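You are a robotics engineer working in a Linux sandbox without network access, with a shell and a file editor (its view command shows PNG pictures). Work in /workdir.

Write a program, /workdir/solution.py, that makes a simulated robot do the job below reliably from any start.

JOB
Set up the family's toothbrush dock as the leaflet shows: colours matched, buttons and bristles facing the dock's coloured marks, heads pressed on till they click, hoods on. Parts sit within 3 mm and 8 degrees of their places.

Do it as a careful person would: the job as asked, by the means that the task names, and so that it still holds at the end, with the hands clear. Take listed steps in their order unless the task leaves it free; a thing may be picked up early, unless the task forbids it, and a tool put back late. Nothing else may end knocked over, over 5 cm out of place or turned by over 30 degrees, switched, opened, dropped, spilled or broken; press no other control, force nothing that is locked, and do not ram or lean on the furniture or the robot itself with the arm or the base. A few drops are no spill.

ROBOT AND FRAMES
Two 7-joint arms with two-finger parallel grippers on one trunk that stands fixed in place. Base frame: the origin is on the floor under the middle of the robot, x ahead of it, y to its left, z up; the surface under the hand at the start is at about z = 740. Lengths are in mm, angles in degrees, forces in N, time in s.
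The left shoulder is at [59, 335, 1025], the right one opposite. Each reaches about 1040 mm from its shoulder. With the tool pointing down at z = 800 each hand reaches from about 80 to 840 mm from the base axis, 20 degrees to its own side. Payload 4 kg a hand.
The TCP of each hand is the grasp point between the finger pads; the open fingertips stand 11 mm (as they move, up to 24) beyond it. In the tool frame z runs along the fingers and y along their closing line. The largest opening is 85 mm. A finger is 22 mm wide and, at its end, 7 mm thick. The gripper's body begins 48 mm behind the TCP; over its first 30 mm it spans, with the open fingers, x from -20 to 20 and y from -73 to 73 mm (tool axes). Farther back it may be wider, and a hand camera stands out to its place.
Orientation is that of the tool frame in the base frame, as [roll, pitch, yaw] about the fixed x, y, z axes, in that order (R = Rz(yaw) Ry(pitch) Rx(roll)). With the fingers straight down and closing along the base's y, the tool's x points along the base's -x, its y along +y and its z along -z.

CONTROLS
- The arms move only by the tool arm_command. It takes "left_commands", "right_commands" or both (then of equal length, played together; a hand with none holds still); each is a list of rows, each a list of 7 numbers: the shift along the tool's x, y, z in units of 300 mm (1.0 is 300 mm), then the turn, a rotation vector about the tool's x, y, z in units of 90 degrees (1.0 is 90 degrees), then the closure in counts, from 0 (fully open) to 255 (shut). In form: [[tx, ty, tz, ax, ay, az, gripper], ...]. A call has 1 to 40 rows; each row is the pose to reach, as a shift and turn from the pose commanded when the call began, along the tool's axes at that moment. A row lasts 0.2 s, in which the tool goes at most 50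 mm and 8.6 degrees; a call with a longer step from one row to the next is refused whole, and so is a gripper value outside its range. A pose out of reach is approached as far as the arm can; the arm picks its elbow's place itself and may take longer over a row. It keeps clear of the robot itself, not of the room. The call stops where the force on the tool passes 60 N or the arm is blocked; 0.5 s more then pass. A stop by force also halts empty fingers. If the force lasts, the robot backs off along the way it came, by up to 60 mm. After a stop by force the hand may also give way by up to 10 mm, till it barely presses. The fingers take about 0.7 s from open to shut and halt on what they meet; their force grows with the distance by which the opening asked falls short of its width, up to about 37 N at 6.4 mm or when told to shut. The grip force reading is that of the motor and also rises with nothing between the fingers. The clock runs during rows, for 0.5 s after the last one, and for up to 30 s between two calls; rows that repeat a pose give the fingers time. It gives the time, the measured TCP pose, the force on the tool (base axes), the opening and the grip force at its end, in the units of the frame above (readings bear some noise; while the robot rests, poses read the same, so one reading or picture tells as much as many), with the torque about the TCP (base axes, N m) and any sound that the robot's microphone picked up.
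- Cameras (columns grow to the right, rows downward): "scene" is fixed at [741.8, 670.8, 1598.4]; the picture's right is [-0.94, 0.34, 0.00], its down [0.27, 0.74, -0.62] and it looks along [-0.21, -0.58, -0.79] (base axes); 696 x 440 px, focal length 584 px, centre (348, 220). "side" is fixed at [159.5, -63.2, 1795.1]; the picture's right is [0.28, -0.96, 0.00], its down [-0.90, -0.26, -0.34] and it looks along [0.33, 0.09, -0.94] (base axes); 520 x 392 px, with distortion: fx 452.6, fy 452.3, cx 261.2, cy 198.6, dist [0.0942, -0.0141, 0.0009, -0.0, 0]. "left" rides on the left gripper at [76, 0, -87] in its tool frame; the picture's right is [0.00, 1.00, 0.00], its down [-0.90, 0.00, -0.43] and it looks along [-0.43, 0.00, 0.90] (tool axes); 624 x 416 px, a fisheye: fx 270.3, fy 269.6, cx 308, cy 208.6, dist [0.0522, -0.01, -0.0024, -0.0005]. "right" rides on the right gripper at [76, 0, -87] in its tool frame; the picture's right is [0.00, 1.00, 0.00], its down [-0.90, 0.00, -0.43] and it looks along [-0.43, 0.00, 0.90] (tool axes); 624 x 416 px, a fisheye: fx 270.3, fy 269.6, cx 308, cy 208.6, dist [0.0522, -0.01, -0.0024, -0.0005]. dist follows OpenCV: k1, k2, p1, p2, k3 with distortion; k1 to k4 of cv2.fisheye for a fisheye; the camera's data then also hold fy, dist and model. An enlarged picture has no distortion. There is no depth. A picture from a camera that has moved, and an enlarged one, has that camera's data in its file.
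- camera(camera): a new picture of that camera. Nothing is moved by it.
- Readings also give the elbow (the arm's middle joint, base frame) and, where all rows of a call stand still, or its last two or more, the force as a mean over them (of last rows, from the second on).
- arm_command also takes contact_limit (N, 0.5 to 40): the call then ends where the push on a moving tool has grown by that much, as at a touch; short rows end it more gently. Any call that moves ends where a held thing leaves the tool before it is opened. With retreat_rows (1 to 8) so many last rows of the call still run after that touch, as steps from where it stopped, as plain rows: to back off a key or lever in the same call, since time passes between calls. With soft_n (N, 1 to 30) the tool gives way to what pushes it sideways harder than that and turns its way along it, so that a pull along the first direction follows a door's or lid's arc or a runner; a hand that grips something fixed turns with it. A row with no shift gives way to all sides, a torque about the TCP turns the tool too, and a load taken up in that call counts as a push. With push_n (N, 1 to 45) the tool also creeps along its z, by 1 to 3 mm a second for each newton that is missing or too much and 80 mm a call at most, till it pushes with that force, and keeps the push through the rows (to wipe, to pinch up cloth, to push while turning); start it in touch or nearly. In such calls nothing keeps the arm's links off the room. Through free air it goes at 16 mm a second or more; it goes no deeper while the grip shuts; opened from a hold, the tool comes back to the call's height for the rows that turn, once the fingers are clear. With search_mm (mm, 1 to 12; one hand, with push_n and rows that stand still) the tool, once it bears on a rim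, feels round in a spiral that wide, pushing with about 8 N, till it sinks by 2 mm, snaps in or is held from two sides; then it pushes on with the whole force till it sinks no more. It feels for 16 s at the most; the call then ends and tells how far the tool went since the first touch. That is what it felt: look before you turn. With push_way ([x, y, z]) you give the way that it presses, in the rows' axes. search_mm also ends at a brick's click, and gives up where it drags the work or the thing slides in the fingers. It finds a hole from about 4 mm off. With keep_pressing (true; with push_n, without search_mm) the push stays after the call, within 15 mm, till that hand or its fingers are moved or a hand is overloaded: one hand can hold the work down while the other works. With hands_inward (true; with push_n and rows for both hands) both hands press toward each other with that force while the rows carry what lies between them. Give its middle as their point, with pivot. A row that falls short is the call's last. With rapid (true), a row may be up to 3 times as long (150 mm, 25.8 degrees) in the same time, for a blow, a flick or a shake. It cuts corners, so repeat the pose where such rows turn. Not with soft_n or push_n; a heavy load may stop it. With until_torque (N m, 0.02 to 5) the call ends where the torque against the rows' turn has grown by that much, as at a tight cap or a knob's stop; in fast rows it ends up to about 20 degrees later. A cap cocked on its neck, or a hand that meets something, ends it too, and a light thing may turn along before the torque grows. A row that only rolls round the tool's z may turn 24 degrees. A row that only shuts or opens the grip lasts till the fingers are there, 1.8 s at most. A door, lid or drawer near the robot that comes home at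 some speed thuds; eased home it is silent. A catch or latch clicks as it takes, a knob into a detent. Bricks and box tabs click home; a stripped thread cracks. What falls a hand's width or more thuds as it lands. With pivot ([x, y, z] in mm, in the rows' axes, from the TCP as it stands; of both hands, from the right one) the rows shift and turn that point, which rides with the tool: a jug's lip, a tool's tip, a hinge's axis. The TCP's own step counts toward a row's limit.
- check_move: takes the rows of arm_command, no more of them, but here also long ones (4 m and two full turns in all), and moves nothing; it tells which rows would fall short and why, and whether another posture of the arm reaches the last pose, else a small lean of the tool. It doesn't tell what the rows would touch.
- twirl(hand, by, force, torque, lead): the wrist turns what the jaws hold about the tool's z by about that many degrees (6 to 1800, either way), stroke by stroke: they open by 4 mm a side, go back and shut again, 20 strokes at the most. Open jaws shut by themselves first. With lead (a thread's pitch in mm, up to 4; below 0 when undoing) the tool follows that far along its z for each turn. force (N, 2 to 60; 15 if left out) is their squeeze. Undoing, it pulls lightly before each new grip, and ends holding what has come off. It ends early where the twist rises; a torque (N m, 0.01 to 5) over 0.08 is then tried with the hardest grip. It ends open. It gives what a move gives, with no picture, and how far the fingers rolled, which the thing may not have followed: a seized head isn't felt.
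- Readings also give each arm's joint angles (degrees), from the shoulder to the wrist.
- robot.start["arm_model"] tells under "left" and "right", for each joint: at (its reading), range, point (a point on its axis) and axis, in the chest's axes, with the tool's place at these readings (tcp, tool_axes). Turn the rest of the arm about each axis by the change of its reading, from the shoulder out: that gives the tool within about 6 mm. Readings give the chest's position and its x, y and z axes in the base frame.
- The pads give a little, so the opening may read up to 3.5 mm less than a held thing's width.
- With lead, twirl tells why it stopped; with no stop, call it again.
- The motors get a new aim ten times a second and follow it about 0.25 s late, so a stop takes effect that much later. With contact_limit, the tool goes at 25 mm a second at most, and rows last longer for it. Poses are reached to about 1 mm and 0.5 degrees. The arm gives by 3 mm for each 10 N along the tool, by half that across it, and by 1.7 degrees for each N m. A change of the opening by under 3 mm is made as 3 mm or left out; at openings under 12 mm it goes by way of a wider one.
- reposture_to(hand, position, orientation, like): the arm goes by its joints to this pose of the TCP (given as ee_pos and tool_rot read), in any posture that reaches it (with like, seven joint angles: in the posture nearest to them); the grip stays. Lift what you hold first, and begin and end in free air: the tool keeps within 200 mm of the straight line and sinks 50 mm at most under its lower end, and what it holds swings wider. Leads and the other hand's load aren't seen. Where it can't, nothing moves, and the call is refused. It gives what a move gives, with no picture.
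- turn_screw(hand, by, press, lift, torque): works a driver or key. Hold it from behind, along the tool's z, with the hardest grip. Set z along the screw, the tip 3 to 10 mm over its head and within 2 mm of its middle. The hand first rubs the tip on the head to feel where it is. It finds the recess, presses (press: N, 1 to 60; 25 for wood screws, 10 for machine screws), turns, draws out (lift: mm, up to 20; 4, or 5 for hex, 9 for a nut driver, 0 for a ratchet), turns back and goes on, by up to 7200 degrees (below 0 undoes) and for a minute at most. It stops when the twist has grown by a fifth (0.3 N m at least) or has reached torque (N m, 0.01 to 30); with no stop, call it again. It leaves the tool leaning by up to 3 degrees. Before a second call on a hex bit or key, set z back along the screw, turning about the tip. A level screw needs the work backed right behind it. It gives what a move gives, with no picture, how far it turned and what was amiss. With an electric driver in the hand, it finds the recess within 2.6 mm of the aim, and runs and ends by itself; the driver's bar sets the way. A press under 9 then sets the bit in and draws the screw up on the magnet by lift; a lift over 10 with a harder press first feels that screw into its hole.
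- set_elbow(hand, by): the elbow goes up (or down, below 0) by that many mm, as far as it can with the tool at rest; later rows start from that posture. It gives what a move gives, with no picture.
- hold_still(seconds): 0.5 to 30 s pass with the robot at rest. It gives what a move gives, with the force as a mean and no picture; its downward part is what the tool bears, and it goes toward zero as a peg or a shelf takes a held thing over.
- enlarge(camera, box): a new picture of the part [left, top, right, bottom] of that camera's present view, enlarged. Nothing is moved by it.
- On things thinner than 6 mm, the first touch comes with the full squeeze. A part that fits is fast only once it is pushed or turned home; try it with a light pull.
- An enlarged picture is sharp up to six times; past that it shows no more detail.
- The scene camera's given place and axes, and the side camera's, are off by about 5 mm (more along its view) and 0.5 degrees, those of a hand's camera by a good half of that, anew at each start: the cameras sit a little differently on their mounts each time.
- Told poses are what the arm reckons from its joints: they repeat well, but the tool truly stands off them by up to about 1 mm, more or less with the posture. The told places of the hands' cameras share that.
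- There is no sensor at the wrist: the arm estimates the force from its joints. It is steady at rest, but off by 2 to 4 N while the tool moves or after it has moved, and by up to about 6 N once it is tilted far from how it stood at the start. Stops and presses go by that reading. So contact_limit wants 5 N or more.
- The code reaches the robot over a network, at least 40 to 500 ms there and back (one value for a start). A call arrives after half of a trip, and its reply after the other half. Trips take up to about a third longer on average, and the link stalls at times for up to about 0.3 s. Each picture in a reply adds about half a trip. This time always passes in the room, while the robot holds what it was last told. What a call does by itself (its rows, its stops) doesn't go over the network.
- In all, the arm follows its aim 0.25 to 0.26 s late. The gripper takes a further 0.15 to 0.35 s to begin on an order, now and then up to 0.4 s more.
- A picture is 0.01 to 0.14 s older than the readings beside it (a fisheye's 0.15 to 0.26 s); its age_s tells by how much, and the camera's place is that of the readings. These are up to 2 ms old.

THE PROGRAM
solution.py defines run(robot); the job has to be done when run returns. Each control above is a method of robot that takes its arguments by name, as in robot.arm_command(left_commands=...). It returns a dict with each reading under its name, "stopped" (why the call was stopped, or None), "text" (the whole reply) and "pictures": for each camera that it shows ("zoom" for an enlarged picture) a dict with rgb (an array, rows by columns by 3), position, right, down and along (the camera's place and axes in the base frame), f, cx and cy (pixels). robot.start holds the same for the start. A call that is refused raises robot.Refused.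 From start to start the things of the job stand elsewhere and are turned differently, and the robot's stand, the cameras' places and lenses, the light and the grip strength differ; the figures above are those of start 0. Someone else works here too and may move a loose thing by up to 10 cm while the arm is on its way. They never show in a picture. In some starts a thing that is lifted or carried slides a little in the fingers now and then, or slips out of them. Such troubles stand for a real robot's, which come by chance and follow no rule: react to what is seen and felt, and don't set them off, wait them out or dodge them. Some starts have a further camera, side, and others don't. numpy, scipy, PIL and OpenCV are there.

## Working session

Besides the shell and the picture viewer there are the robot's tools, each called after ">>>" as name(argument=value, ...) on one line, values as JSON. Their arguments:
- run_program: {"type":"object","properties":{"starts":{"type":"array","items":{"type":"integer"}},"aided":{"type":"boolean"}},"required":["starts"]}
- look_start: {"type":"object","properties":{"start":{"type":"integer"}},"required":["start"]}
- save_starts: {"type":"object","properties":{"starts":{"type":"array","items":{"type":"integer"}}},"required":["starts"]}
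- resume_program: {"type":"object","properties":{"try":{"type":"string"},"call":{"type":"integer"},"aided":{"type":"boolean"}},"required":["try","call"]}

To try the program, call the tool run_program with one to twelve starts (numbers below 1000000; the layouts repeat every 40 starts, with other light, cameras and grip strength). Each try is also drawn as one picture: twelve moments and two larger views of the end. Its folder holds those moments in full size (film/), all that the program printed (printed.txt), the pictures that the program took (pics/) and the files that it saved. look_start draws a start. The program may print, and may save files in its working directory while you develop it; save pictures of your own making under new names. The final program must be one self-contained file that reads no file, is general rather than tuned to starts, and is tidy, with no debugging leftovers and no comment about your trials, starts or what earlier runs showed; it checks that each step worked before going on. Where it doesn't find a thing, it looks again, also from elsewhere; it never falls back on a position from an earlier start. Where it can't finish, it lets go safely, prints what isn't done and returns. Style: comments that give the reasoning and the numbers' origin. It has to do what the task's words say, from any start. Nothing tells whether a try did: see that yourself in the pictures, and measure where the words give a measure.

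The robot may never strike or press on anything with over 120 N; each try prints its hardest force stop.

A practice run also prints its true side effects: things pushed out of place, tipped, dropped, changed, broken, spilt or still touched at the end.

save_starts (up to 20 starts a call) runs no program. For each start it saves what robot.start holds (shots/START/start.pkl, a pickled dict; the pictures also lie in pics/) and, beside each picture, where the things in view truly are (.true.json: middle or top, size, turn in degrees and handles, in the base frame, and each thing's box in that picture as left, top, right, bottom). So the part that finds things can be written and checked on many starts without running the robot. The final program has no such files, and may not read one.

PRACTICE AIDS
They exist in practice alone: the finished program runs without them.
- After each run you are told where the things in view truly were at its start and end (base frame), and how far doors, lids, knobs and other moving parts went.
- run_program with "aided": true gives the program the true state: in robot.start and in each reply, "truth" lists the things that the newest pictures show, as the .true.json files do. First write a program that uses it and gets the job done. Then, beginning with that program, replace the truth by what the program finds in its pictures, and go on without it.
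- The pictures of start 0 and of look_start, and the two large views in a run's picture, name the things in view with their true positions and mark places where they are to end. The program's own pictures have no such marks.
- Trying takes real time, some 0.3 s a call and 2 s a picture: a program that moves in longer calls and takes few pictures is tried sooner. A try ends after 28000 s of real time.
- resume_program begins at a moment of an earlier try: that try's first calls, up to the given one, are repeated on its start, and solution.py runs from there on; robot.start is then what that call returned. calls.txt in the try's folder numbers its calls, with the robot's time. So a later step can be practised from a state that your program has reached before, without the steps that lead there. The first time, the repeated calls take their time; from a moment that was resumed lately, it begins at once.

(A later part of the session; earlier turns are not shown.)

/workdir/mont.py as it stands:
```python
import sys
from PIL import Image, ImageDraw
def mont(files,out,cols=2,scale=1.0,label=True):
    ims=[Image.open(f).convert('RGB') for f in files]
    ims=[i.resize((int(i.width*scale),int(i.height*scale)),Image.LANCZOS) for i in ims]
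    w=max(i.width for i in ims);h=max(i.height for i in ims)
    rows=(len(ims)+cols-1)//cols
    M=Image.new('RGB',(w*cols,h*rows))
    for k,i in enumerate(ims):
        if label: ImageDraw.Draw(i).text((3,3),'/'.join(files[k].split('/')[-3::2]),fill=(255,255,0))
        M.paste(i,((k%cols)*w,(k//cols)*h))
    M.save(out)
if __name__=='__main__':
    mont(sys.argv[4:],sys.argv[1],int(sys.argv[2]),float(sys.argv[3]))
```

```bash
cd /workdir; cat dev/src/60_job.py
```

```text
# ---------------------------------------------------------------------------------------------
# Getting about and knowing where things are
# ---------------------------------------------------------------------------------------------

# (x, y, z, tilt) of the left hand for the survey; together with the right's they cover the table.
SURVEY_POSES = ((450, 390, 1060, 10), (420, 110, 1060, 10), (640, 110, 1090, 28), (640, 390, 1090, 28))
ON_TABLE = (3, 3, 0.6, 0.1, 0.1, 8)  # the spread of a standing thing's pose
FALLEN = (3, 3, 1, 5, 2, 5)  # and of a lying one's, with x along it
IN_SOCKET = (1.2, 1.2, 0.8, 0.6, 0.6, 3)  # and of a brush's in the dock
SEEN = 0.55  # the least support at which a fit counts as having found its thing


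class Workplace:
    def __init__(self, robot):
        self.robot = robot
        self.arms = [Arm(robot, "right"), Arm(robot, "left")]
        self.room = Room()
        self.parts = []
        self.dock = self.rack = self.leaflet = None
        self.colours = {}  # socket x: colour

    # ----- moving ------------------------------------------------------------------------------

    @staticmethod
    def bulk(arm):
        """Points all over the hand and its load, in the tool frame."""
        points = hand_points(round(max(arm.opening, arm.asked_opening)))
        return np.vstack([points, apply(arm.held, arm.load.points)]) if arm.load else points

    def route(self, arm, *stops, margin=22, without=()):
        """A load is carried low, so that it wouldn't fall far."""
        return [T for start, end in zip([arm.aim, *stops], stops) for T in self.room.route(
            arm, start, end, self.bulk(arm), margin, [arm.load, *without], low=bool(arm.load))]

    def park(self, arm):
        if gap(arm.pose, arm.park)[0] > 10:
            arm.go(self.route(arm, arm.park))
            arm.raise_elbow()

    def make_way(self, arm):
        self.park(next(other for other in self.arms if other is not arm))

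    def travel(self, arm, *stops, **options):
        self.make_way(arm)
        path = self.route(arm, *stops, **options)
        distance, angle = gap(arm.pose, path[-1])
        if (distance > 70 or angle > 15) and not arm.can_follow(path):
            arm.raise_elbow()
            path = self.route(arm, stops[-1], **options)
            if not arm.can_follow(path):
                arm.shunned.append(stops[-1])
                raise Setback(f"the {arm.side} hand can't get there")
        # A load goes at 90 mm a second. Faster than some 150, a handle that came down would topple.
        arm.go(path, step=18 if arm.load else 45)

    def mend_wrist(self, arm):
        """A wrist that passes through straight may come out bent the other way, and then its last
        joint ends just where the hand is needed most. The way back swings wide, so it is taken high up."""
        for azimuth, tilt in itertools.product((0, 60, -60), (30, 55)):
            if arm.joints[5] < 0 and not arm.load:
                with contextlib.suppress(Setback, self.robot.Refused):
                    self.travel(arm, pose((530, 330 * arm.sign, 1160), tool_axes(azimuth, tilt)))
                    arm.reposture()

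    def look_from(self, arms, points, cameras, attitudes=None):
        """Brings the camera that can do it best to one of the (price, place) pairs."""
        for _ in range(4):
            # The arm that is at work already is preferred.
            found = [(cost + (gap(arm.pose, arm.park)[0] < 10), T, arm) for arm in arms
                     for cost, T in itertools.islice(self.room.vantages(arm, points, cameras, attitudes), 1)]
            if not found:
                break
            _, T, arm = min(found, key=lambda entry: entry[0])
            arm.asked_opening = 85
            with contextlib.suppress(Setback):
                self.travel(arm, T)
                return arm
        raise Setback("no place to look from")

    def circle_round(self, place, height):
        """Brings a camera to three sides of a place in turn, and yields its arm each time."""
        for side in 180, 60, -60:
            wish = place + spin([0, 0, side]) @ (110, 0, height)
            cameras = [(np.linalg.norm(step) / 30, wish + step)
                       for step in grid_of((-100, -50, 0, 50), (-60, 0, 60), (0, 50, 100, 150))]
            with contextlib.suppress(Setback):
                yield self.look_from(self.arms, circle(35, place, 4), cameras)

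    def blockers(self, T, without):
        return [(body.shape, body.pose) for body in self.room.bodies
                if body not in without and not body.lost and gap(body.pose, T)[0] < 260]

    # ----- the first look round ----------------------------------------------------------------

    def survey(self):
        views = []
        for arm in self.arms:
            mine, arm.asked_opening = [], 85
            for x, y, z, tilt in SURVEY_POSES:
                with contextlib.suppress(Setback):
                    self.travel(arm, pose((x, y * arm.sign, z), tool_axes(0, tilt)))
                mine.append(arm.look())
            # Most of what lies ahead of the robot is bare table.
            middle = np.array(grid_of(range(380, 700, 10), range(-400, 400, 10), [TABLE_Z]))
            arm.eye.table_tint = np.median(np.vstack([
                tint_of(sample(view.smooth(1), at)[sample(view.open_pixels(), at) > 0.99])
                for view, at in ((view, view.pixels(middle)) for view in mine)]), axis=0)
            views += mine
        return views

    def calibrate(self, arm, doubt):
        """Finds how the camera really sits, and where the dock is, which is known within `doubt`."""
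        middle = apply(self.dock.pose, [(-50, 0, 34), (50, 0, 34)])
        cameras = [(np.linalg.norm(step) / 120, middle.mean(axis=0) + step) for step in
                   grid_of(range(-300, 101, 50), range(-250, 251, 50), (290, 340))]
        views = []
        for azimuths, tilts in (((-90, -75, -60), (0, 15)), ((-15, 0, 15), (40, 50)),
                                ((60, 75, 90), (0, 15)), ((135, 150, -135, -150), (-10, 0, 10))):
            attitudes = list(itertools.product(arm.sign * np.array(azimuths), tilts))
            with contextlib.suppress(Setback):
                self.look_from([arm], middle, cameras, attitudes)
                views.append(arm.zoom(apply(self.dock.pose, [(-165, 0, 34), (165, 0, 34)]), 15))
        found = solve_mount(self.dock.pose, doubt, views)
        if found is None:
            raise Setback("the dock isn't where the survey put it")
        self.dock.pose, arm.eye.mount = upright((*found[0][:2, 3], TABLE_Z), yaw_of(found[0])), found[1]
        return views

    def read_marks(self, views):
        """Gives each socket the colour of the dot before it."""
        tints = []
        for x in SOCKETS_X:
            dot = apply(self.dock.pose, circle(3, (x, -28, 34), 8))
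            tints.append(np.median([tint_of(sample(view.smooth(1), at)) - view.eye.table_tint for view in views
                                    for at in view.pixels(dot) if view.covers(at)], axis=0))
        order = min(itertools.permutations(COLOURS),
                    key=lambda names: np.linalg.norm(np.array(tints) - [TINTS[n] for n in names], axis=1).sum())
        self.colours = dict(zip(SOCKETS_X, order))

    def take_stock(self):
        views = self.survey()
        survey = Survey(views)
        found = survey.slab("white", 34, 165, 40), survey.slab("wood", 16, 100, 23), survey.leaflet()
        if any(T is None for T in found):
            raise Setback("the dock, the rack of heads or the leaflet isn't in sight")
        self.dock, self.rack, self.leaflet = map(Body, ("dock", "rack", "leaflet"), (DOCK, RACK, LEAFLET), found)
        self.room.set_table(survey.table())
        self.list_parts(survey)
        # The nearer arm sees the dock from more sides; the other can then do with a single view.
        arms = sorted(self.arms, key=lambda arm: np.linalg.norm(arm.shoulder - self.dock.pose[:3, 3]))
        self.read_marks([view for arm, doubt in zip(arms, (8, 1)) for view in self.calibrate(arm, doubt)])
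        # Now that the cameras are known, the same pictures tell more exactly where things are.
        self.list_parts(Survey(views))
        self.shift(self.rack, search(RACK, turned(self.rack.pose, (-2, 0, 2)), views, 8))
        for part in self.parts:
            if not part.lost and part.kind is not HEADS:
                guesses = turned(part.pose, np.arange(0, 90, 15) if part.kind is HOODS else [0])
                part.pose = search(part.shape, guesses, views, 18 if part.kind is HANDLES else 6)

    def list_parts(self, survey):
        free = self.room.table & ~footprint(self.dock.pose, 168, 43) & ~footprint(self.rack.pose, 103, 26)
        free &= ~footprint(self.leaflet.pose @ pose((0, 100, 0)), 216, 105)
        self.parts = [Part(HEADS, None, self.rack.pose @ pose((x, 0, 16))) for x in PEGS_X]

        def add(kind, colours, places):
            for colour, T in itertools.zip_longest(colours, places):
                self.parts.append(Part(kind, colour, upright((550, 0, TABLE_Z)) if T is None else T))
                self.parts[-1].lost = T is None
                free[near(self.parts[-1].pose, 20)] &= T is None

        for kind in HANDLES, RINGS:
            for names in ("teal",), ("yellow",), ("red", "pink"):
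                found = survey.posts(names[0], len(names), free) if kind is HANDLES \
                    else survey.spots(names[0], 6, 9, len(names), free)
                add(kind, names, sorted(found, key=lambda T: survey.lightness(T, 40 if kind is HANDLES else 6)))
        add(HOODS, [None] * 4, survey.spots("purple", 16, 11, 4, free))
        add(BEAKERS, [None], survey.cups(1, free))
        self.room.bodies = [self.dock, self.leaflet, self.rack, *self.parts]

    def shift(self, holder, T):
        """Gives the dock or the rack a new pose, and takes along what stands on it."""
        for part in self.parts:
            if not part.lost and holder.bears(part) and all(arm.load is not part for arm in self.arms):
                part.pose = T @ inverse(holder.pose) @ part.pose
        holder.pose, holder.lost = T, False

    # ----- a close look ------------------------------------------------------------------------

    @staticmethod
    def fit_at_rest(part, guess, views, blockers):
        stand_in = copy.copy(part)
        stand_in.pose = guess
        if stand_in.lying:
            return fit(part.shape, guess, views, FALLEN, blockers, frame=upright(stand_in.middle, stand_in.heading))
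        return fit(part.shape, guess, views, ON_TABLE, blockers)

    def measure(self, part, views, reach):
        """Fits a loose part to the views and stores its pose. Returns how far it was off."""
        kind, blockers = part.kind, self.blockers(part.pose, [part, self.rack])
        turns = [0]
        if reach > 5 and part.lying:
            turns = np.arange(-12, 13, 3)
        elif reach > 5 and kind.faces:
            turns = np.arange(0, 180, 10) if kind is HOODS else (-20, -10, 0, 10, 20, 160, 170, 180, 190, 200)
        guesses = [search(part.shape, turned(part.pose, turns, part.middle), views[-1:], reach, blockers)]
        if reach > 5 and kind is HOODS and not part.lying:
            guesses = turned(guesses[0], (0, 90))  # its sides differ by 3 mm only
        result = likeliest(self.fit_at_rest(part, guess, views, blockers) for guess in guesses)
        if result.support < SEEN:
            part.lose(part.pose)
            raise Setback(f"the {part} isn't where it was")
        was = part.pose
        part.pose = upright(result.pose[:3, 3], yaw_of(result.pose if kind.faces else was)) \
            if part.standing else result.pose
        # Depth is what a camera is least sure of, and the pads have only a few mm of a ring to hold.
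        hover = apply(part.pose, part.corners)[:, 2].min() - TABLE_Z
        if 2 < hover < 7:  # the rack and the sockets are higher than that
            part.pose = shifted(part.pose, (2 - hover) * UP)
        # Which end of a hood is open shows surely only when it stands on one of them.
        if reach > 5 and kind is HOODS and not part.lying \
                and looks_hollow(views[-1], upright(part.middle, part.heading)) == part.standing:
            part.pose = turned(part.pose, [180], part.middle, part.pose[:3, 0])[0]
        return gap(part.pose, was)

    def look_aslant(self, points, side):
        """Brings a camera to look down at the points at about 45 degrees, from that bearing if it can."""
        cameras = [((turn / 30) ** 2 + abs(out - 150) / 60, points[-1] + spin([0, 0, side + turn]) @ (out, 0, up))
                   for turn, out, up in grid_of((-50, -25, 0, 25, 50), (110, 150, 190), (150, 200))]
        return self.look_from(self.arms, points, cameras)

    def read_button(self, handle):
        """Looks at the handle from one side after another till its panel is seen about face on."""
        side = yaw_of(handle.pose) - 90 if handle.yaw_known else 180.0
        aimed = handle.yaw_known
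        for _ in range(7):
            view = self.look_aslant(on_axis(handle.pose, 60, 169), side).zoom(on_axis(handle.pose, 0, 169), 25)
            self.measure(handle, [view], 16)
            blockers = self.blockers(handle.pose, [handle])
            turn = panel_yaw(handle.colour, handle.pose, view, blockers)
            if turn is not None:
                result = fit(handle.shape + PANEL, turned(handle.pose, [turn])[0], [view], ON_TABLE, blockers)
                handle.pose = upright(result.pose[:3, 3], yaw_of(result.pose))
            askew = abs(wrap(bearing_of(view.pose[:3, 3] - handle.pose[:3, 3]) - yaw_of(handle.pose) + 90))
            # Where no camera gets round far enough to see the panel, the yaw that it was aimed by stands.
            if (aimed and askew > 45) if turn is None else askew < (65 if aimed else 30):
                handle.yaw_known = True
                return
            aimed = turn is not None
            side = yaw_of(handle.pose) - 90 if aimed else side + 110
        raise Setback(f"the button of the {handle} wasn't seen")

    # ----- finding what has been moved or has fallen -------------------------------------------

    def review(self, views):
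        """Notes as lost all that the wide views should show and don't."""
        for body in self.dock, self.rack, *self.parts:
            if body.lost or body.paint not in TINTS or getattr(body, "socket", None) is not None:
                continue
            points = apply(body.pose, body.points[::len(body.points) // 150 + 1])
            blockers = self.blockers(body.pose, [body]) + [(LEAFLET, self.leaflet.pose)]
            shares = [view.paint_at(body.paint, points, blockers) for view in views]
            shares = [share for share in shares if share is not None]
            if shares and max(shares) < 0.25:
                if isinstance(body, Part):
                    body.lose(body.pose)
< truncated lines 266-618 >
...alse, 0

    def comes_off(self, arm, x):
        """Backs off after a miss. If the brush comes along, the load was on it after all."""
        rise = 17 * UP  # less than a socket's depth
        arm.go([shifted(arm.aim, rise)], step=8)
        if not self.stack(x):
            return True
        shape, base = self.as_one(self.stack(x))
        view = arm.zoom(on_axis(base, 100, 170), 25)
        blockers = self.blockers(base, [arm.load, *self.stack(x)]) + [(arm.load.shape, arm.pose @ arm.held)]
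        stayed, came = (fit(shape, search(shape, [T], [view], 3, blockers), [view], IN_SOCKET, blockers)
                        for T in (base, shifted(base, rise)))
        if likeliest([stayed, came]) is stayed or came.support < SEEN:
            return True
        arm.feel([shifted(arm.aim, -rise)])
        return False

    def set_down(self, arm, goal):
        """Sets the load down on the table."""
        part = arm.load
        self.travel(arm, shifted(goal, 30 * UP) @ inverse(arm.held))
        seen = self.measure_load(arm)
        tool = goal @ inverse(arm.held)
        tool = shifted(tool, max(lift(self.room.ground(0, [part]), tool, hand_points(round(arm.opening))), 0) * UP)
        if seen:
            arm.go([shifted(tool, 10 * UP)])
        arm.feel([shifted(tool, -2 * UP)], step=2)
        arm.check_load()
        if lean_of(goal) < 30:  # it settles on its foot
            goal = upright(goal[:3, 3], yaw_of(goal))
        self.let_go(arm, part.rested(goal[:3, :3], np.array([*on_axis(goal, part.kind.height / 2)[0, :2], TABLE_Z])))

    def free_hand(self, arm):
        """Sets a load down nearby, the way up that it is nearest to, and as level as the hand allows."""
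        part, lean = arm.load, wrap(attitude(arm.pose)[1] - upright_tilt(arm.held))
        pick = Plan(0, arm, part, (0, 0, arm.opening), 0, arm.opening, arm.held, None)
        spots = self.room.free_spots(part, [arm.pose[:2, 3]]) + self.room.free_spots(part)
        plans = next(filter(None, (self.room.layings([pick], spots, 90 * round(lean / 90) + np.unique([-off, off]))
                                   for off in range(0, 46, 5))), None)
        if not plans:
            raise Setback(f"no place to set the {part} down")
        self.set_down(arm, min(plans, key=lambda plan: plan.cost + np.dot(
            gap(plan.goal @ inverse(arm.held), arm.pose), (0.01, 0.02))).goal)

    # ----- making sure -------------------------------------------------------------------------

    def see_on_seat(self, part):
        """Measures a part that has been let go. Returns how far it stands proud, or None if it isn't there."""
        kind, stack = part.kind, self.stack(part.socket)
        below = stack[:stack.index(part)]
        points = on_axis(part.pose, -25 * bool(below), kind.height)
        front, view = yaw_of(self.dock.pose) - 90, None
        for side in sorted((front - 25, front + 25, front + 155, front - 155), key=lambda side: abs(wrap(side - 180))):
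            try:
                view = self.look_aslant(points, side).zoom(points, 30)
            except Setback:
                continue
            seat = self.seat_of(kind, part.socket)
            if below:  # it goes by the brush, which has some play in its socket
                shape, base = self.as_one(below)
                blockers = self.blockers(base, below)
                seen = fit(shape, search(shape, [base], [view], 6, blockers), [view], IN_SOCKET, blockers)
                seat = pose((seen.pose @ on_brush(kind))[:3, 3], seat[:3, :3])
            blockers, play = self.blockers(seat, [part]), 0.3 if below else 2
            turns = turned(seat, np.arange(-48, 49, 6) if kind.faces else [0])
            guesses = (search(part.shape, turns, [view], 2 * play, blockers),
                       search(part.shape, [shifted(seat, 10 * UP)], [view], 12, blockers, plane=UP[None]))
            home, proud = (fit(part.shape, T, [view], (play, play, 1, 1, 1, 4), blockers) for T in guesses)
            result = proud if proud.evidence > 1.15 * home.evidence else home
            if result.support > SEEN:
                part.pose = upright(result.pose[:3, 3], yaw_of(result.pose if kind.faces else part.pose))
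                return result.pose[2, 3] - seat[2, 3]
        if view is None:
            raise Setback(f"no place to look at the {part} from")
        return None

    def check(self, part):
        """Looks whether a part that has been let go sits right, and sees to it if it doesn't."""
        x, kind, stack = part.socket, part.kind, self.stack(part.socket)
        part.doubts += 1
        proud = self.see_on_seat(part)
        if proud is None:
            was = self.dock.pose
            self.find(self.dock)
            if gap(was, self.dock.pose)[0] > 3:
                return
            for other in stack:
                other.checked = False
            for other in stack[stack.index(part):]:
                other.lose(other.pose)
            raise Setback(f"the {part} isn't in its place any more")
        if kind is HANDLES:
            try:
                self.read_button(part)
            finally:  # it has just been seen there, so one poor picture doesn't make it lost
                part.lost, part.socket = False, x
        off = inverse(self.seat_of(kind, x)) @ part.pose
        # A fitted height is good to 2 mm. A part that is down is centred by its seat, so the wide
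        # limit for its place only has to allow for the arms, which may disagree by 4 mm.
        if proud > 3.3 or np.hypot(*off[:2, 3]) > 7 or part.needs_press:
            if kind in (HEADS, HOODS):  # drawing these off could pull the whole brush out
                self.press_on_top(part)
            elif stack[-1] is part:
                part.socket = None
            raise Setback(f"the {part} didn't sit right")
        twist = wrap(yaw_of(off), kind.period) if kind.period else 0
        brush = [other for other in stack if other.kind in (HANDLES, HEADS)]
        if part in brush:  # once clicked together they turn as one, so they share their error
            twist = np.mean([wrap(yaw_of(other.pose) - yaw_of(self.dock.pose)) for other in brush])
        if abs(twist) > (6 if self.looked_over else kind.twist) + self.turns[part]:
            self.turns[part] += 1
            self.turn_in_place(part, -twist)
        else:
            part.checked, part.doubts = True, 0

    def turn_in_place(self, part, angle):
        """Grips a part that sits in its seat and turns it about the brush's axis."""
        stack = self.stack(part.socket)
        pivot, cost = on_axis(stack[0].pose, 160)[0], self.room.pose_costs(stack[:stack.index(part) + 1])
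        plan = self.feasible(self.room.plans(self.room.picks(self.arms, part, cost),
                                             turned(part.pose, [angle], pivot)[0], 360, cost))
        if not plan:
            raise Setback(f"the {part} is out of the fingers' reach")
        plan.arm.asked_opening = plan.opening
        self.travel(plan.arm, shifted(self.over(plan), 15 * UP))
        self.reach_for(plan)
        self.close_on(plan)
        plan.arm.feel(turned(plan.arm.aim, (angle / 2, angle), pivot))
        for other in stack if part.kind is not HOODS else ():
            other.pose = turned(other.pose, [angle], pivot)[0]
        self.let_go(plan.arm, plan.goal)

    def press_on_top(self, part):
        """Pushes a head or a hood home with the shut fingertips, whose seam crosses its width."""
        top, cost = on_axis(part.pose, part.kind.height)[0], self.room.pose_costs(self.stack(part.socket))
        ways = []
        for arm, turn, tilt in itertools.product(self.arms, (90, 270), (-10, 0, 10, 20)):
            axes = tool_axes(yaw_of(part.pose) + turn, tilt)
            T = pose(top - fingertip_z(0) * axes[:, 2], axes)
            ways.append((cost(arm, T, 0, 30) + (tilt / 12) ** 2, arm, T))
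        _, arm, T = min(ways, key=lambda way: way[0])
        arm.asked_opening = 0
        self.travel(arm, shifted(T, 14 * UP), margin=6)
        if not arm.feel([shifted(T, -4 * UP)]).get("heard"):
            arm.press(CLICK_FORCE + 4 if part.kind is HEADS else 10)
        arm.move([shifted(arm.aim, 30 * UP)], step=12)
        part.needs_press, part.pose = False, self.seat_of(part.kind, part.socket)

    # ----- the steps ---------------------------------------------------------------------------

    def feasible(self, plans):
        """The first of the plans that the arm itself finds in reach all along."""
        refused = []
        for plan in plans:
            arm, part, tool = plan.arm, plan.part, plan.tool
            end = plan.goal @ inverse(plan.held)
            if len(refused) == 12:
                break
            if any(arm is other and gap(tool, T)[1] + gap(end, E)[1] < 35 and gap(end, E)[0] < 60
                   for other, T, E in refused):
                continue
            hand = hand_points(round(plan.opening))
            loaded = np.vstack([hand, apply(plan.held, part.points)])
            self.make_way(arm)
            with contextlib.suppress(Setback):
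                if arm.can_follow(self.room.route(arm, arm.aim, tool, hand)[::2] + [tool]
                                  + self.room.route(arm, tool, end, loaded, without=[part], low=True)):
                    return plan
            refused.append((arm, tool, end))
        return None

    def shunt(self, parts, onward):
        """Moves one of the parts to where it stands free, or at least a step nearer to that."""
        for part in parts:
            choices = [self.room.relays(self.arms, part, [0], onward)] if part.standing \
                else self.room.rightings(self.arms, part)
            plan = next(filter(None, (self.feasible(filter(part.untried, plans)) for plans in choices)), None)
            if plan:
                if self.take(plan):
                    part.laid_at.append(plan.goal)
                    self.set_down(plan.arm, plan.goal)
                return
        part = min(parts, key=lambda part: self.setbacks[part])
        self.setbacks[part] += 1
        self.fetch(part, apply(part.pose, part.points))

    def fill(self, kind, x):
        """One go at getting a part of this kind into its place at socket x."""
        colour = self.colours[x] if kind in (HANDLES, RINGS) else None
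        parts = [part for part in self.parts if part.kind is kind and part.colour == colour and part.socket is None]
        if parts[0].standing and not parts[0].yaw_known:
            self.read_button(parts[0])
        goal, stack = self.seat_of(kind, x), self.stack(x)
        picks = cheapest_first(pick for part in parts if part.standing for pick in self.room.picks(self.arms, part))
        onward = functools.partial(self.room.plans, goal=goal, period=kind.period,
                                   cost=self.room.pose_costs(stack + (parts if len(parts) == 1 else [])))
        plan = self.feasible([plan for plan in onward(picks) if plan.cost < 9])
        if not plan:
            return self.shunt(parts, onward)
        try:
            if self.take(plan):
                self.put(plan.arm, x, plan.goal)
        finally:
            part = plan.part
            if part.lost and np.linalg.norm((part.pose - goal)[:2, 3]) < 10:  # it may have dropped into place
                part.lost, part.pose, part.socket, part.checked = False, plan.goal, x, False

    def undone(self):
        """The (kind, socket) pairs that are still to be filled, in the leaflet's order."""
        # The far end first: a hand that leans in from the robot's side then passes over less.
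        sockets = sorted(SOCKETS_X, key=lambda x: -min(
            np.linalg.norm(self.seat_of(HANDLES, x)[:2, 3] - arm.shoulder[:2]) for arm in self.arms))
        return [(kind, x) for kind in STEPS for x in ([WELL_X] if kind is BEAKERS else sockets)
                if not any(part.kind is kind for part in self.stack(x))]

    def advance(self):
        """Does what is most pressing. Returns False when nothing is left to do."""
        for arm in self.arms:
            self.mend_wrist(arm)
        lost = [body for body in self.room.bodies if body.lost]
        unchecked = [part for x in (WELL_X, *SOCKETS_X) for part in self.stack(x)
                     if not part.checked and part.doubts < 4]
        if not self.colours:
            self.take_stock()
        elif any(arm.load for arm in self.arms):
            self.free_hand(next(arm for arm in self.arms if arm.load))
        elif unchecked and not self.dock.lost:
            self.check(unchecked[0])
        elif lost:
            self.find(min(lost, key=lambda body: (isinstance(body, Part), -body.corners[:, 2].max())))
        elif self.undone():
            # Within a step, a socket that gives trouble waits till the others have made room.
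            step = [task for task in self.undone() if task[0] is self.undone()[0][0]]
            kind, x = min(step, key=lambda task: self.setbacks[task])
            try:
                self.fill(kind, x)
            except Setback:
                self.setbacks[kind, x] += 1
                raise
        elif not self.looked_over:
            self.looked_over = True
            for x in WELL_X, *SOCKETS_X:
                self.stack(x)[0].checked = self.stack(x)[-1].checked = False
        else:
            return False
        return True

    def work(self):
        for _ in range(250):  # some 50 goes do it when all is well
            try:
                if not self.advance():
                    break
            # A picture that shows nothing of use may also leave the arithmetic with nothing to go on.
            except (Setback, self.robot.Refused, ValueError, IndexError, cv2.error) as trouble:
                print(f"Setback: {trouble}.")
                self.setbacks[str(trouble)] += 1
                if self.setbacks[str(trouble)] > 8:
                    break

    def withdraw(self):
        """Sets down whatever is still held and takes the hands clear."""
        for arm in sorted(self.arms, key=lambda arm: arm.load is None):
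            for _ in range(3):
                with contextlib.suppress(Setback, self.robot.Refused):
                    if arm.load:
                        self.free_hand(arm)
                    self.park(arm)

    def report(self):
        if not self.colours:
            print("Not done: nothing has been set up.")
            return
        missing = [f"{self.colours.get(x, 'dock')}'s {kind.name}" for kind, x in self.undone()]
        doubtful = [str(part) for part in self.parts if part.socket is not None and not part.checked]
        if missing:
            print("Not done: " + ", ".join(missing) + ".")
        if doubtful:
            print("Placed, but not seen to sit right: " + ", ".join(doubtful) + ".")
        if not missing and not doubtful:
            print("The dock is set up.")


def run(robot):
    job = Job(robot)
    job.work()
    job.withdraw()
    job.report()
```

```bash
cd /workdir; sed -n 262,622p dev/src/60_job.py
```

```text
            shares = [share for share in shares if share is not None]
            if shares and max(shares) < 0.25:
                if isinstance(body, Part):
                    body.lose(body.pose)
                body.lost = True

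    def find(self, body):
        """Looks round where the thing was last seen, and failing that over the whole table."""
        for everywhere in False, True:
            views = self.survey() if everywhere else [
                arm.look() for arm in self.circle_round(np.array([*body.pose[:2, 3], TABLE_Z]), 300)]
            if not views:
                continue
            if not isinstance(body, Part):
                if self.find_holder(body, views):
                    return
                continue
            self.review(views)
            if self.rack.lost or self.dock.lost:
                return
            # The dock is as white as a head, and the beaker has no paint to go by.
            holders = {HEADS: [self.rack], BEAKERS: []}.get(body.kind, [self.dock, self.rack])
            known = [(other.shape, other.pose) for other in self.room.bodies if not other.lost and other not in holders]
            lumps = []
            for odds, place in self.suspects(body, [view.screened(known) for view in views], holders):
                reach = body.kind.height / 2
                close = [arm.zoom(circle(reach, place, 8), 35) for arm in self.circle_round(place, 220)]
                if self.identify(body, place, close):
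                    return
                if odds > 0.4 and body.paint in TINTS and len(close) > 1:
                    lumps.append(carve([view.screened(known) for view in close], body.paint, place, reach + 25))
            # Its paint is there but its outline doesn't fit, so it leans on something.
            for lump in lumps:
                if len(lump) > 40:
                    return self.fetch(body, lump)
        raise Setback(f"the {body} is nowhere to be seen")

    def find_holder(self, holder, views):
        half_x, half_y, height = holder.corners.max(axis=0)
        found = Survey(views).slab(holder.paint, height, half_x, half_y)
        if found is None:
            return False
        found = upright(found[:3, 3], yaw_of(holder.pose) + wrap(yaw_of(found) - yaw_of(holder.pose), 180))
        found = search(holder.shape, turned(found, (-2, 0, 2)), views, 8)
        found = fit(holder.shape, found, views, ON_TABLE, reach=4).pose
        self.shift(holder, upright((*found[:2, 3], TABLE_Z), yaw_of(found)))
        return True

    def suspects(self, part, views, holders):
        """Where the views show something like the part, on the table or the holders, as (odds, place)."""
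        floor = np.full(GRID.shape[:2], TABLE_Z)
        for holder in holders:
            half_x, half_y, height = holder.corners.max(axis=0)
            floor[footprint(holder.pose, half_x, half_y)] += height
        survey = Survey(views, floor)
        length, width = part.kind.patch
        free = np.ones_like(self.room.table)
        for x, colour in self.colours.items():  # the dock's marks have the parts' paints
            if colour == part.paint or {colour, part.paint} == {"pink", "red"}:
                free &= ~footprint(self.dock.pose @ pose((x, -33, 0)), 17, 14)
        table = ndimage.binary_erosion(self.room.table, iterations=6)  # its edge is known to 15 mm
        found = [(min(area / (0.4 * width ** 2), (1.5 * length * width / area) ** 2, 1), middle)
                 for middle, area in survey.patches(part.paint, min(width / 2, 10), free) if table[cells_of(middle)]]
        if part.kind is BEAKERS:
            found += [(1, T[:2, 3]) for T in survey.cups(2, table)]
        # Most things come to rest within a hand's width or two of where they fell.
        found = [(size * np.exp(-np.linalg.norm(middle - part.pose[:2, 3]) / 400),
                  np.array([*middle, floor[cells_of(middle)]])) for size, middle in found if size > 0.25]
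        return sorted(found, key=lambda entry: -entry[0])[:4]

    def identify(self, part, place, views):
        """Tries the part at that place in each way that it can rest. Returns whether one fits the views."""
        kind, blockers, results = part.kind, self.blockers(upright(place), [part]), []
        for down in (0, 0, -1), *kind.rests:
            axes = Rotation.align_vectors([-UP], [down])[0].as_matrix()
            stand_in = copy.copy(part)
            stand_in.pose = part.rested(axes, place)
            turns = np.arange(0, 360, 10) if stand_in.lying or kind.faces else [0]
            reach = 16 + kind.height / 8
            stand_in.pose = search(part.shape, turned(stand_in.pose, turns, stand_in.middle), views, reach, blockers)
            for guess in turned(stand_in.pose, (0, 180) if len(turns) > 1 else [0], stand_in.middle):
                guesses = turned(guess, np.arange(-6, 7, 2) if len(turns) > 1 else [0], stand_in.middle)
                results.append(self.fit_at_rest(part, search(part.shape, guesses, views, 6, blockers), views, blockers))
        ground = self.room.ground(0, [body for body in self.room.bodies if body.lost], floor=0)
        for result in sorted(results, key=lambda result: -result.evidence):
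            if kind is BEAKERS:  # it is faint against the table, but nothing else has its wide round rim
                seen = result.support > 0.4
            else:  # straight edges of other things can feign an outline, so the paint has to be there too
                shares = [view.paint_at(part.paint, apply(result.pose, part.points), blockers) for view in views]
                seen = result.support > SEEN and np.mean([share for share in shares if share is not None] or 0) > 0.4
            if seen and np.mean(clearances(ground, result.pose, part.points) < -3) < 0.1:
                part.pose, part.lost = result.pose, False
                return True
        return False

    def fetch(self, part, points):
        """Pinches a part that can't be taken the usual way, wherever it allows, and lays it in the open."""
        without = [part] + [body for body in self.room.bodies if body.lost]
        middle, cost = points.mean(axis=0), self.room.pose_costs(without)
        if part.lost:
            axes = Rotation.align_vectors([np.linalg.svd(points - middle, full_matrices=False)[2][0]], [UP])[0]
            part.pose = pose(middle, axes.as_matrix()) @ pose(-part.kind.height / 2 * UP)
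        spots = self.room.free_spots(part, [middle[:2], (500, middle[1])]) + self.room.free_spots(part)
        for _, arm, T, width in self.room.pinches(self.arms, points, without)[:15]:
            ends = [shifted(T, (spot - middle) * (1, 1, 0)) for spot in spots if np.hypot(*(spot - middle)[:2]) > 25]
            end = min(ends, key=lambda E, arm=arm, T=T: cost(arm, E, 85, 40) + gap(E, T)[0] / 150, default=T)
            self.make_way(arm)
            if arm.can_follow(self.room.route(arm, arm.aim, T, hand_points(85), without=without)[::2] + [T, end]):
                break
        else:
            raise Setback(f"the {part} is out of the fingers' reach")
        arm.asked_opening = width + 9
        self.travel(arm, shifted(T, 45 * UP), margin=8, without=without)
        arm.feel([T], step=5)
        arm.grip(0)
        if not 2 < arm.opening < width + 4:
            arm.shunned.append(T)
            arm.grip(width + 9)
            arm.move([shifted(T, 45 * UP)], step=10)
            part.lose(part.pose)
            raise Setback(f"the fingers didn't close well on the {part}")
        arm.load, arm.held, part.gripped_at = part, inverse(arm.pose) @ part.pose, arm.opening
        self.travel(arm, shifted(end, 20 * UP), margin=9, without=without)
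        self.lower(arm, without)
        part.lose(part.pose)

    def lower(self, arm, without):
        """Goes down till the load or the fingers are on the table, and lets go."""
        room = -lift(self.room.ground(0, without, floor=1.5), arm.aim, hand_points(round(arm.opening)))
        arm.feel([shifted(arm.aim, -room * UP)])
        self.let_go(arm, arm.pose @ arm.held)

    def let_go(self, arm, T):
        part, arm.load = arm.load, None
        part.pose, part.lost = T, False
        arm.grip(part.gripped_at + 10)
        rise = lift(self.room.ground(6), arm.aim, hand_points(round(arm.opening / 2)))
        arm.move([shifted(arm.aim, np.clip(rise, 25, 70) * UP)], step=12)


# ---------------------------------------------------------------------------------------------
# The job
# ---------------------------------------------------------------------------------------------

# Where to aim, in the hand's level axes, after each miss. The camera is least sure of the way that
# the hand points, so that is varied first, by about the play between a part and its seat.
AIMS = ((0, 0), (0, 0), (1.2, 0), (-1.2, 0), (0, 1.2), (0, -1.2))
# The spreads of a load's pose: as gripped, drawn down by its weight, and thrown about.
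FIRM, DRAWN_DOWN, SWUNG = (1, 0.8, 0.3, 0.4, 0.7, 1), (0.6, 0.8, 6, 0.4, 0.7, 1), (8, 1.5, 10, 3, 12, 4)
CLICK_FORCE = 46.0  # N; push fits take up to 45, and the arm stops by itself at 60


class Job(Workplace):
    def __init__(self, robot):
        super().__init__(robot)
        self.setbacks = collections.Counter()  # by their wording, and by (kind, socket)
        self.turns = collections.Counter()  # by part; each one loosens the limit by a degree
        self.looked_over = False  # the last look at everything has begun

    # ----- taking ------------------------------------------------------------------------------

    def peek(self, arm, T, points, side):
        """A pose near T, turned like it, in which the fingers and their load don't hide the points."""
        screens = [(finger_shape(max(arm.opening, arm.asked_opening)) + HAND_BODY[:1], np.eye(4))]
        if arm.load:
            screens.append((arm.load.shape, arm.held))
        ground, frame, found = self.room.ground(10, [arm.load]), spin([0, 0, attitude(T)[0]]), []
        for back, aside, up in grid_of(range(-15, 91, 15), (0, 20), (0, 20)):
            P = shifted(T, frame @ (-back, side * aside, up))
            P = shifted(P, max(lift(ground, P, self.bulk(arm)), 0) * UP)
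            local = apply(inverse(P), points)
            hidden = np.any([piece.entry(apply(inverse(S), CAMERA[:3, 3]), apply(inverse(S), local), 2.5) < 1
                             for shape, S in screens for piece in solids(shape)], axis=0)
            price = 10 * hidden.mean() + gap(P, T)[0] / 60 + 0.3 * arm.strain(P) - abs(side) * aside / 30
            found.append((price, P))
        return min(found, key=lambda entry: entry[0])[1]

    def take(self, plan):
        """Picks the part up. Returns False, with nothing touched, if it stands other than planned."""
        arm, part = plan.arm, plan.part
        shown = part.points[np.abs(part.points[:, 2] - part.grip_point(plan.face)[2]) < 53]
        arm.asked_opening = plan.opening
        self.travel(arm, self.peek(arm, shifted(plan.tool, 45 * UP), apply(part.pose, shown), 0))
        views = [arm.zoom(apply(part.pose, shown), 16)]
        shift, turn = self.measure(part, views, 14)
        if part.kind is HANDLES and shift > 3:
            part.yaw_known = False
        if shift > 5 or turn > 7 or (part.standing and not part.yaw_known):
            return False
        for _ in range(3):
            self.reach_for(plan)
            self.measure(part, views + [arm.zoom(apply(part.pose, shown), 8)], 4)
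            if gap(arm.pose, plan.tool)[0] < 1.6:
                break
        self.close_on(plan)
        loose = apply(part.pose, part.corners)[:, 2].min() < TABLE_Z + 4
        arm.move([shifted(arm.aim, (14 if loose else part.kind.entry + 5) * UP)], step=8, rest=0)
        arm.check_load()
        return True

    def over(self, plan):
        """The pose over the grip in which the fingers are clear of the part."""
        rise = lift(self.room.ground(4), plan.tool, hand_points(round(plan.face[2] / 2)))
        return shifted(plan.tool, max(rise, 25) * UP)

    def reach_for(self, plan):
        arm = plan.arm
        if gap(arm.pose, plan.tool)[0] > 12:
            self.travel(arm, self.over(plan), margin=4)
        if arm.feel([plan.tool], step=5)["stopped"] and gap(arm.pose, plan.tool)[0] > 2.5:
            self.give_up_grip(plan, "met something on their way to")

    def close_on(self, plan):
        arm, part, width = plan.arm, plan.part, plan.face[2]
        held, point = inverse(arm.pose) @ part.pose, part.grip_point(plan.face)
        arm.grip(width - part.kind.squeeze)
        if abs(arm.opening - width) > 2.2:
            self.give_up_grip(plan, "didn't close well on")
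        # Closing draws the part to the middle and squares its faces to the pads.
        axes = (inverse(plan.tool) @ part.pose if part.kind.faces else held)[:3, :3]
        arm.held = pose(apply(held, point) * (1, 0, 1), axes) @ pose(-point)
        arm.load, part.gripped_at = part, arm.opening

    def give_up_grip(self, plan, trouble):
        plan.arm.shunned.append(plan.tool)
        plan.arm.grip(plan.opening)
        plan.arm.move([self.over(plan)], step=10)
        raise Setback(f"the fingers {trouble} the {plan.part}")

    def measure_load(self, arm):
        """Finds how the load sits in the fingers, where it may have slid or swung. Returns whether it shows."""
        part = arm.load
        shape = part.shape + (CREASES + PANEL * part.yaw_known if part.kind is HANDLES else [])
        # The fingers leave little of it to see, so a wrong pose can fit too. The freer fit is
        # therefore the last resort, and any change has to fit clearly better: the best of many
        # wrong poses gains up to 10 in evidence by chance.
        for spread, border, margin in (DRAWN_DOWN, 10, 0), (SWUNG, 27, 12):
            view = arm.zoom(apply(arm.pose @ arm.held, part.points), border)
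            guess = view.tool @ arm.held
            grip = pose(apply(view.tool, (0, 0, fingertip_z(arm.opening) - 8)), tool_axes(attitude(view.tool)[0], 0))
            sunk, (place, ahead, aside) = shifted(guess, -5 * UP), grip[:3, [3, 0, 1]].T
            if spread is DRAWN_DOWN:
                starts = [search(shape, [sunk], [view], 6, plane=UP[None])]
            else:
                swings = np.linspace(-30, 30, 11) * min(100 / part.kind.height, 1)
                starts = [search(shape, turned(T, (-5, 0, 5), place, ahead), [view], 20, plane=np.array([ahead, UP]))
                          for T in turned(sunk, swings, place, aside)]
            firm = fit(shape, guess, [view], FIRM, frame=grip)
            slid = likeliest(fit(shape, guess, [view], spread, start=T, frame=grip) for T in starts)
            result = slid if slid.support > SEEN and slid.evidence > 1.25 * firm.evidence + margin else firm
            if result.support > (0.68 if spread is DRAWN_DOWN else 0.45):
                arm.held = inverse(view.tool) @ result.pose
                return True
        return False

    # ----- placing -----------------------------------------------------------------------------

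    def stack(self, x):
        """The parts in place at that socket, from the bottom up."""
        return [part for kind in STEPS for part in self.parts if part.kind is kind and part.socket == x]

    @staticmethod
    def as_one(stack):
        """The shape of a whole stack in which each part sits right, and its pose."""
        shape = [piece for part in stack for piece in moved(part.shape, on_brush(part.kind))]
        return shape, upright(stack[0].pose[:3, 3], yaw_of(stack[-1].pose))

    def seat_of(self, kind, x):
        return self.dock.pose @ pose(np.add(kind.seat, (x, 0, 0)))

    def carry_to_dock(self, arm, T):
        """Comes in square to the dock, and so not over the beaker or the other brushes."""
        side = np.sign(apply(inverse(self.dock.pose), arm.pose[:3, 3])[1])
        before = shifted(T, side * 115 * self.dock.pose[:3, 1])
        detour = np.linalg.norm((arm.pose - T)[:2, 3]) > 130 and arm.strain(before) < 6 \
            and lift(self.room.ground(22, [arm.load]), before, self.bulk(arm)) <= 0
        self.travel(arm, *([before] if detour else []), T)

    def view_seat(self, arm, x, goal):
        """Brings the load over its seat. Returns a view of the dock there, or two of the brush."""
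        entry, stack, views = arm.load.kind.entry, self.stack(x), []
        if not stack:
            self.carry_to_dock(arm, shifted(goal, (entry + 27) * UP) @ inverse(arm.held))
            return [arm.zoom(apply(self.dock.pose, (x, 0, 34)), 85)]
        points = np.vstack([apply(below.pose, below.points) for below in stack])
        points = points[points[:, 2] > points[:, 2].max() - 45]
        for side in 1, -1:
            T = self.peek(arm, shifted(goal, (entry + 12) * UP) @ inverse(arm.held), points, side)
            if views:
                self.travel(arm, T, margin=9)
            else:
                self.carry_to_dock(arm, T)
            views.append(arm.zoom(points, 10))
        return views

    def measure_socket(self, part, x, goal, views):
        """Returns `goal` as moved by what the views show of the dock round an empty socket."""
        blockers = self.blockers(goal, [part, self.dock])
        known, moved_on = (
            fit(DOCK, T, views, (2, 2, 0.6, 0.1, 0.1, 1), blockers, frame=T @ pose((x, 0, 34)))
            for T in (self.dock.pose, search(DOCK, [self.dock.pose], views, 8, blockers)))
        # The load may hide all but the dock's long edges, and then any shift along them fits as well.
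        result = moved_on if moved_on.evidence > 1.25 * known.evidence + 12 else known
        if result.support < SEEN:
            self.dock.lost = True
            raise Setback("the dock isn't where it was")
        self.shift(self.dock, upright(result.pose[:3, 3], yaw_of(result.pose)))
        mouth = apply(result.pose, (x, 0, 34))
        return upright(mouth + (part.kind.seat[2] - 34) * UP, yaw_of(self.dock.pose if part.kind.period else goal))

    def measure_stack(self, part, x, goal, views):
        """Returns `goal` as moved by what the views show of the brush that takes the part."""
        stack = self.stack(x)
        shape, base = self.as_one(stack)
        blockers = self.blockers(base, [part, *stack])
        result = fit(shape, search(shape, [base], views, 7, blockers), views, IN_SOCKET, blockers)
        if result.support < 0.45:
            self.dock.lost = True
            for below in stack:
                below.checked = False
            raise Setback(f"the brush for the {part} isn't where it was")
        mouth = on_axis(result.pose @ on_brush(part.kind), part.kind.entry)[0]
        twist = wrap(yaw_of(result.pose) - yaw_of(self.dock.pose)) if part.kind is HOODS else 0  # it follows the head
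        return upright(mouth - part.kind.entry * UP, yaw_of(goal) + twist)

    def put(self, arm, x, goal):
        """Sets the load into its seat at socket x and lets go."""
        part, kind = arm.load, arm.load.kind
        for aim in AIMS:
            views, held = self.view_seat(arm, x, goal), arm.held
            seen = self.measure_load(arm)
            room = self.room.pose_costs([part, *self.stack(x)])(arm, goal @ inverse(arm.held), arm.opening + 9, 0)
            if not seen or (max(gap(held, arm.held)) > 5 and room == np.inf):
                arm.shunned.append(goal @ inverse(held))
                raise Setback(f"the {part} has shifted too far in the fingers")
            views = [view.screened([(part.shape, view.tool @ arm.held)]) for view in views]
            seat = (self.measure_stack if self.stack(x) else self.measure_socket)(part, x, goal, views)
            tool = seat @ inverse(arm.held)
            tool = shifted(tool, spin([0, 0, attitude(tool)[0]])[:, :2] @ aim)
            above = shifted(tool, (kind.entry + 6) * UP)
            self.travel(arm, shifted(above, 8 * UP), margin=4)
            arm.go([above])
            # A head starts to grip its shaft 13 mm short of its seat, and one that has missed stops at
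            # 20. A push of 12 N tells the two well apart: it takes the first down to about 7.
            clicked = arm.feel([above, shifted(tool, (11 if kind is HEADS else -1.5) * UP)]).get("heard")
            clicked = clicked or (kind is HEADS and arm.press(12))
            arm.check_load()
            if arm.pose[2, 3] - tool[2, 3] < kind.binds or not self.comes_off(arm, x):
                break
            arm.go([shifted(arm.aim, max(above[2, 3] + 5 - arm.aim[2, 3], 0) * UP)])
        else:
            for below in self.stack(x):
                below.checked = False
            raise Setback(f"the {part} won't go on")
        part.needs_press = kind is HEADS and not (clicked or arm.press(CLICK_FORCE))
        self.let_go(arm, seat)
        part.socket, part.checked, part.doubts = x, False, 0

    def comes_off(self, arm, x):
        """Backs off after a miss. If the brush comes along, the load was on it after all."""
        rise = 17 * UP  # less than a socket's depth
```

```bash
cd /workdir; ls runs/033_start30/pics | awk -F_ '{print $1}' | sort -u | tail -5; ls runs/033_start30/pics | wc -l; ls runs/033_start30/pics/*.png | sed -n '1,400p' | xargs -n1 basename | tr '\n' ' ' | cut -c1-6000; ls runs/033_start30/film
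```

```text
941
946
949
952
955
448
000_left.png 000_right.png 000_scene.png 000_side.png 008_right.png 012_right.png 015_right.png 019_right.png 025_left.png 029_left.png 032_left.png 036_left.png 042_zoom.png 046_zoom.png 049_zoom.png 056_zoom.png 063_zoom.png 067_zoom.png 070_zoom.png 076_zoom.png 083_zoom.png 087_zoom.png 095_zoom.png 096_zoom.png 106_zoom.png 110_zoom.png 113_zoom.png 117_zoom.png 123_zoom.png 126_zoom.png 133_zoom.png 134_zoom.png 144_zoom.png 147_zoom.png 151_zoom.png 155_zoom.png 158_zoom.png 166_zoom.png 167_zoom.png 177_zoom.png 180_zoom.png 183_zoom.png 189_zoom.png 192_zoom.png 199_zoom.png 200_zoom.png 201_zoom.png 211_zoom.png 214_zoom.png 229_zoom.png 233_zoom.png 236_zoom.png 243_zoom.png 246_zoom.png 251_zoom.png 252_zoom.png 265_zoom.png 269_zoom.png 274_zoom.png 275_zoom.png 285_zoom.png 288_zoom.png 294_zoom.png 297_zoom.png 304_zoom.png 306_zoom.png 307_zoom.png 317_zoom.png 322_zoom.png 325_zoom.png 332_zoom.png 334_zoom.png 335_zoom.png 344_zoom.png 348_zoom.png 352_zoom.png 359_right.png 362_right.png 365_right.png 368_zoom.png 372_zoom.png 375_zoom.png 380_zoom.png 383_zoom.png 390_zoom.png 392_zoom.png 393_zoom.png 402_zoom.png 407_zoom.png 410_zoom.png 417_zoom.png 419_zoom.png 420_zoom.png 429_zoom.png 434_zoom.png 438_zoom.png 441_zoom.png 444_zoom.png 449_zoom.png 452_zoom.png 459_zoom.png 461_zoom.png 462_zoom.png 485_zoom.png 491_zoom.png 494_zoom.png 500_zoom.png 502_zoom.png 503_zoom.png 528_zoom.png 533_zoom.png 536_zoom.png 542_zoom.png 545_zoom.png 546_zoom.png 564_zoom.png 569_zoom.png 572_zoom.png 579_zoom.png 581_zoom.png 582_zoom.png 600_zoom.png 604_zoom.png 608_zoom.png 612_zoom.png 620_right.png 623_right.png 626_right.png 629_right.png 632_right.png 635_right.png 638_right.png 642_left.png 645_left.png 649_left.png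 652_left.png 655_left.png 658_left.png 661_left.png 665_right.png 668_right.png 671_right.png 674_right.png 678_left.png 681_left.png 684_left.png 688_left.png 692_left.png 695_left.png 698_left.png 703_right.png 706_right.png 709_right.png 712_right.png 717_left.png 720_left.png 723_left.png 726_left.png 730_left.png 733_left.png 736_left.png 741_right.png 744_right.png 747_right.png 750_right.png 755_left.png 758_left.png 761_left.png 764_left.png 767_left.png 771_left.png 774_left.png 780_right.png 783_right.png 786_right.png 789_right.png 794_left.png 797_left.png 800_left.png 803_left.png 806_left.png 809_left.png 812_left.png 818_right.png 821_right.png 824_right.png 827_right.png 832_left.png 835_left.png 838_left.png 841_left.png 844_left.png 847_left.png 850_left.png 855_right.png 858_right.png 861_right.png 865_right.png 870_left.png 873_left.png 876_left.png 879_left.png 882_left.png 885_left.png 888_left.png 893_right.png 896_right.png 899_right.png 902_right.png 907_left.png 910_left.png 913_left.png 917_left.png 920_left.png 923_left.png 926_left.png 932_right.png 935_right.png 938_right.png 941_right.png 946_left.png 949_left.png 952_left.png 955_left.png 
00_0s.png
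01_65s.png
02_100s.png
03_171s.png
04_247s.png
05_383s.png
06_531s.png
07_777s.png
08_911s.png
09_1126s.png
10_1315s.png
11_1612s.png
```

```bash
cd /workdir; P=runs/033_start30/pics; python3 mont.py /tmp/m.png 4 0.6 $P/582_zoom.png $P/600_zoom.png $P/604_zoom.png $P/608_zoom.png $P/612_zoom.png $P/620_right.png $P/623_right.png $P/626_right.png; cat $P/612_zoom.json
```

```text
{"position": [635.2, -236.6, 882.1], "right": [0.972, 0.2349, 0.0005], "down": [0.2338, -0.9674, 0.0973], "along": [0.0233, -0.0945, -0.9953], "f": 1785.9, "cx": 325.9, "cy": -22.4, "age_s": 0.17}
```

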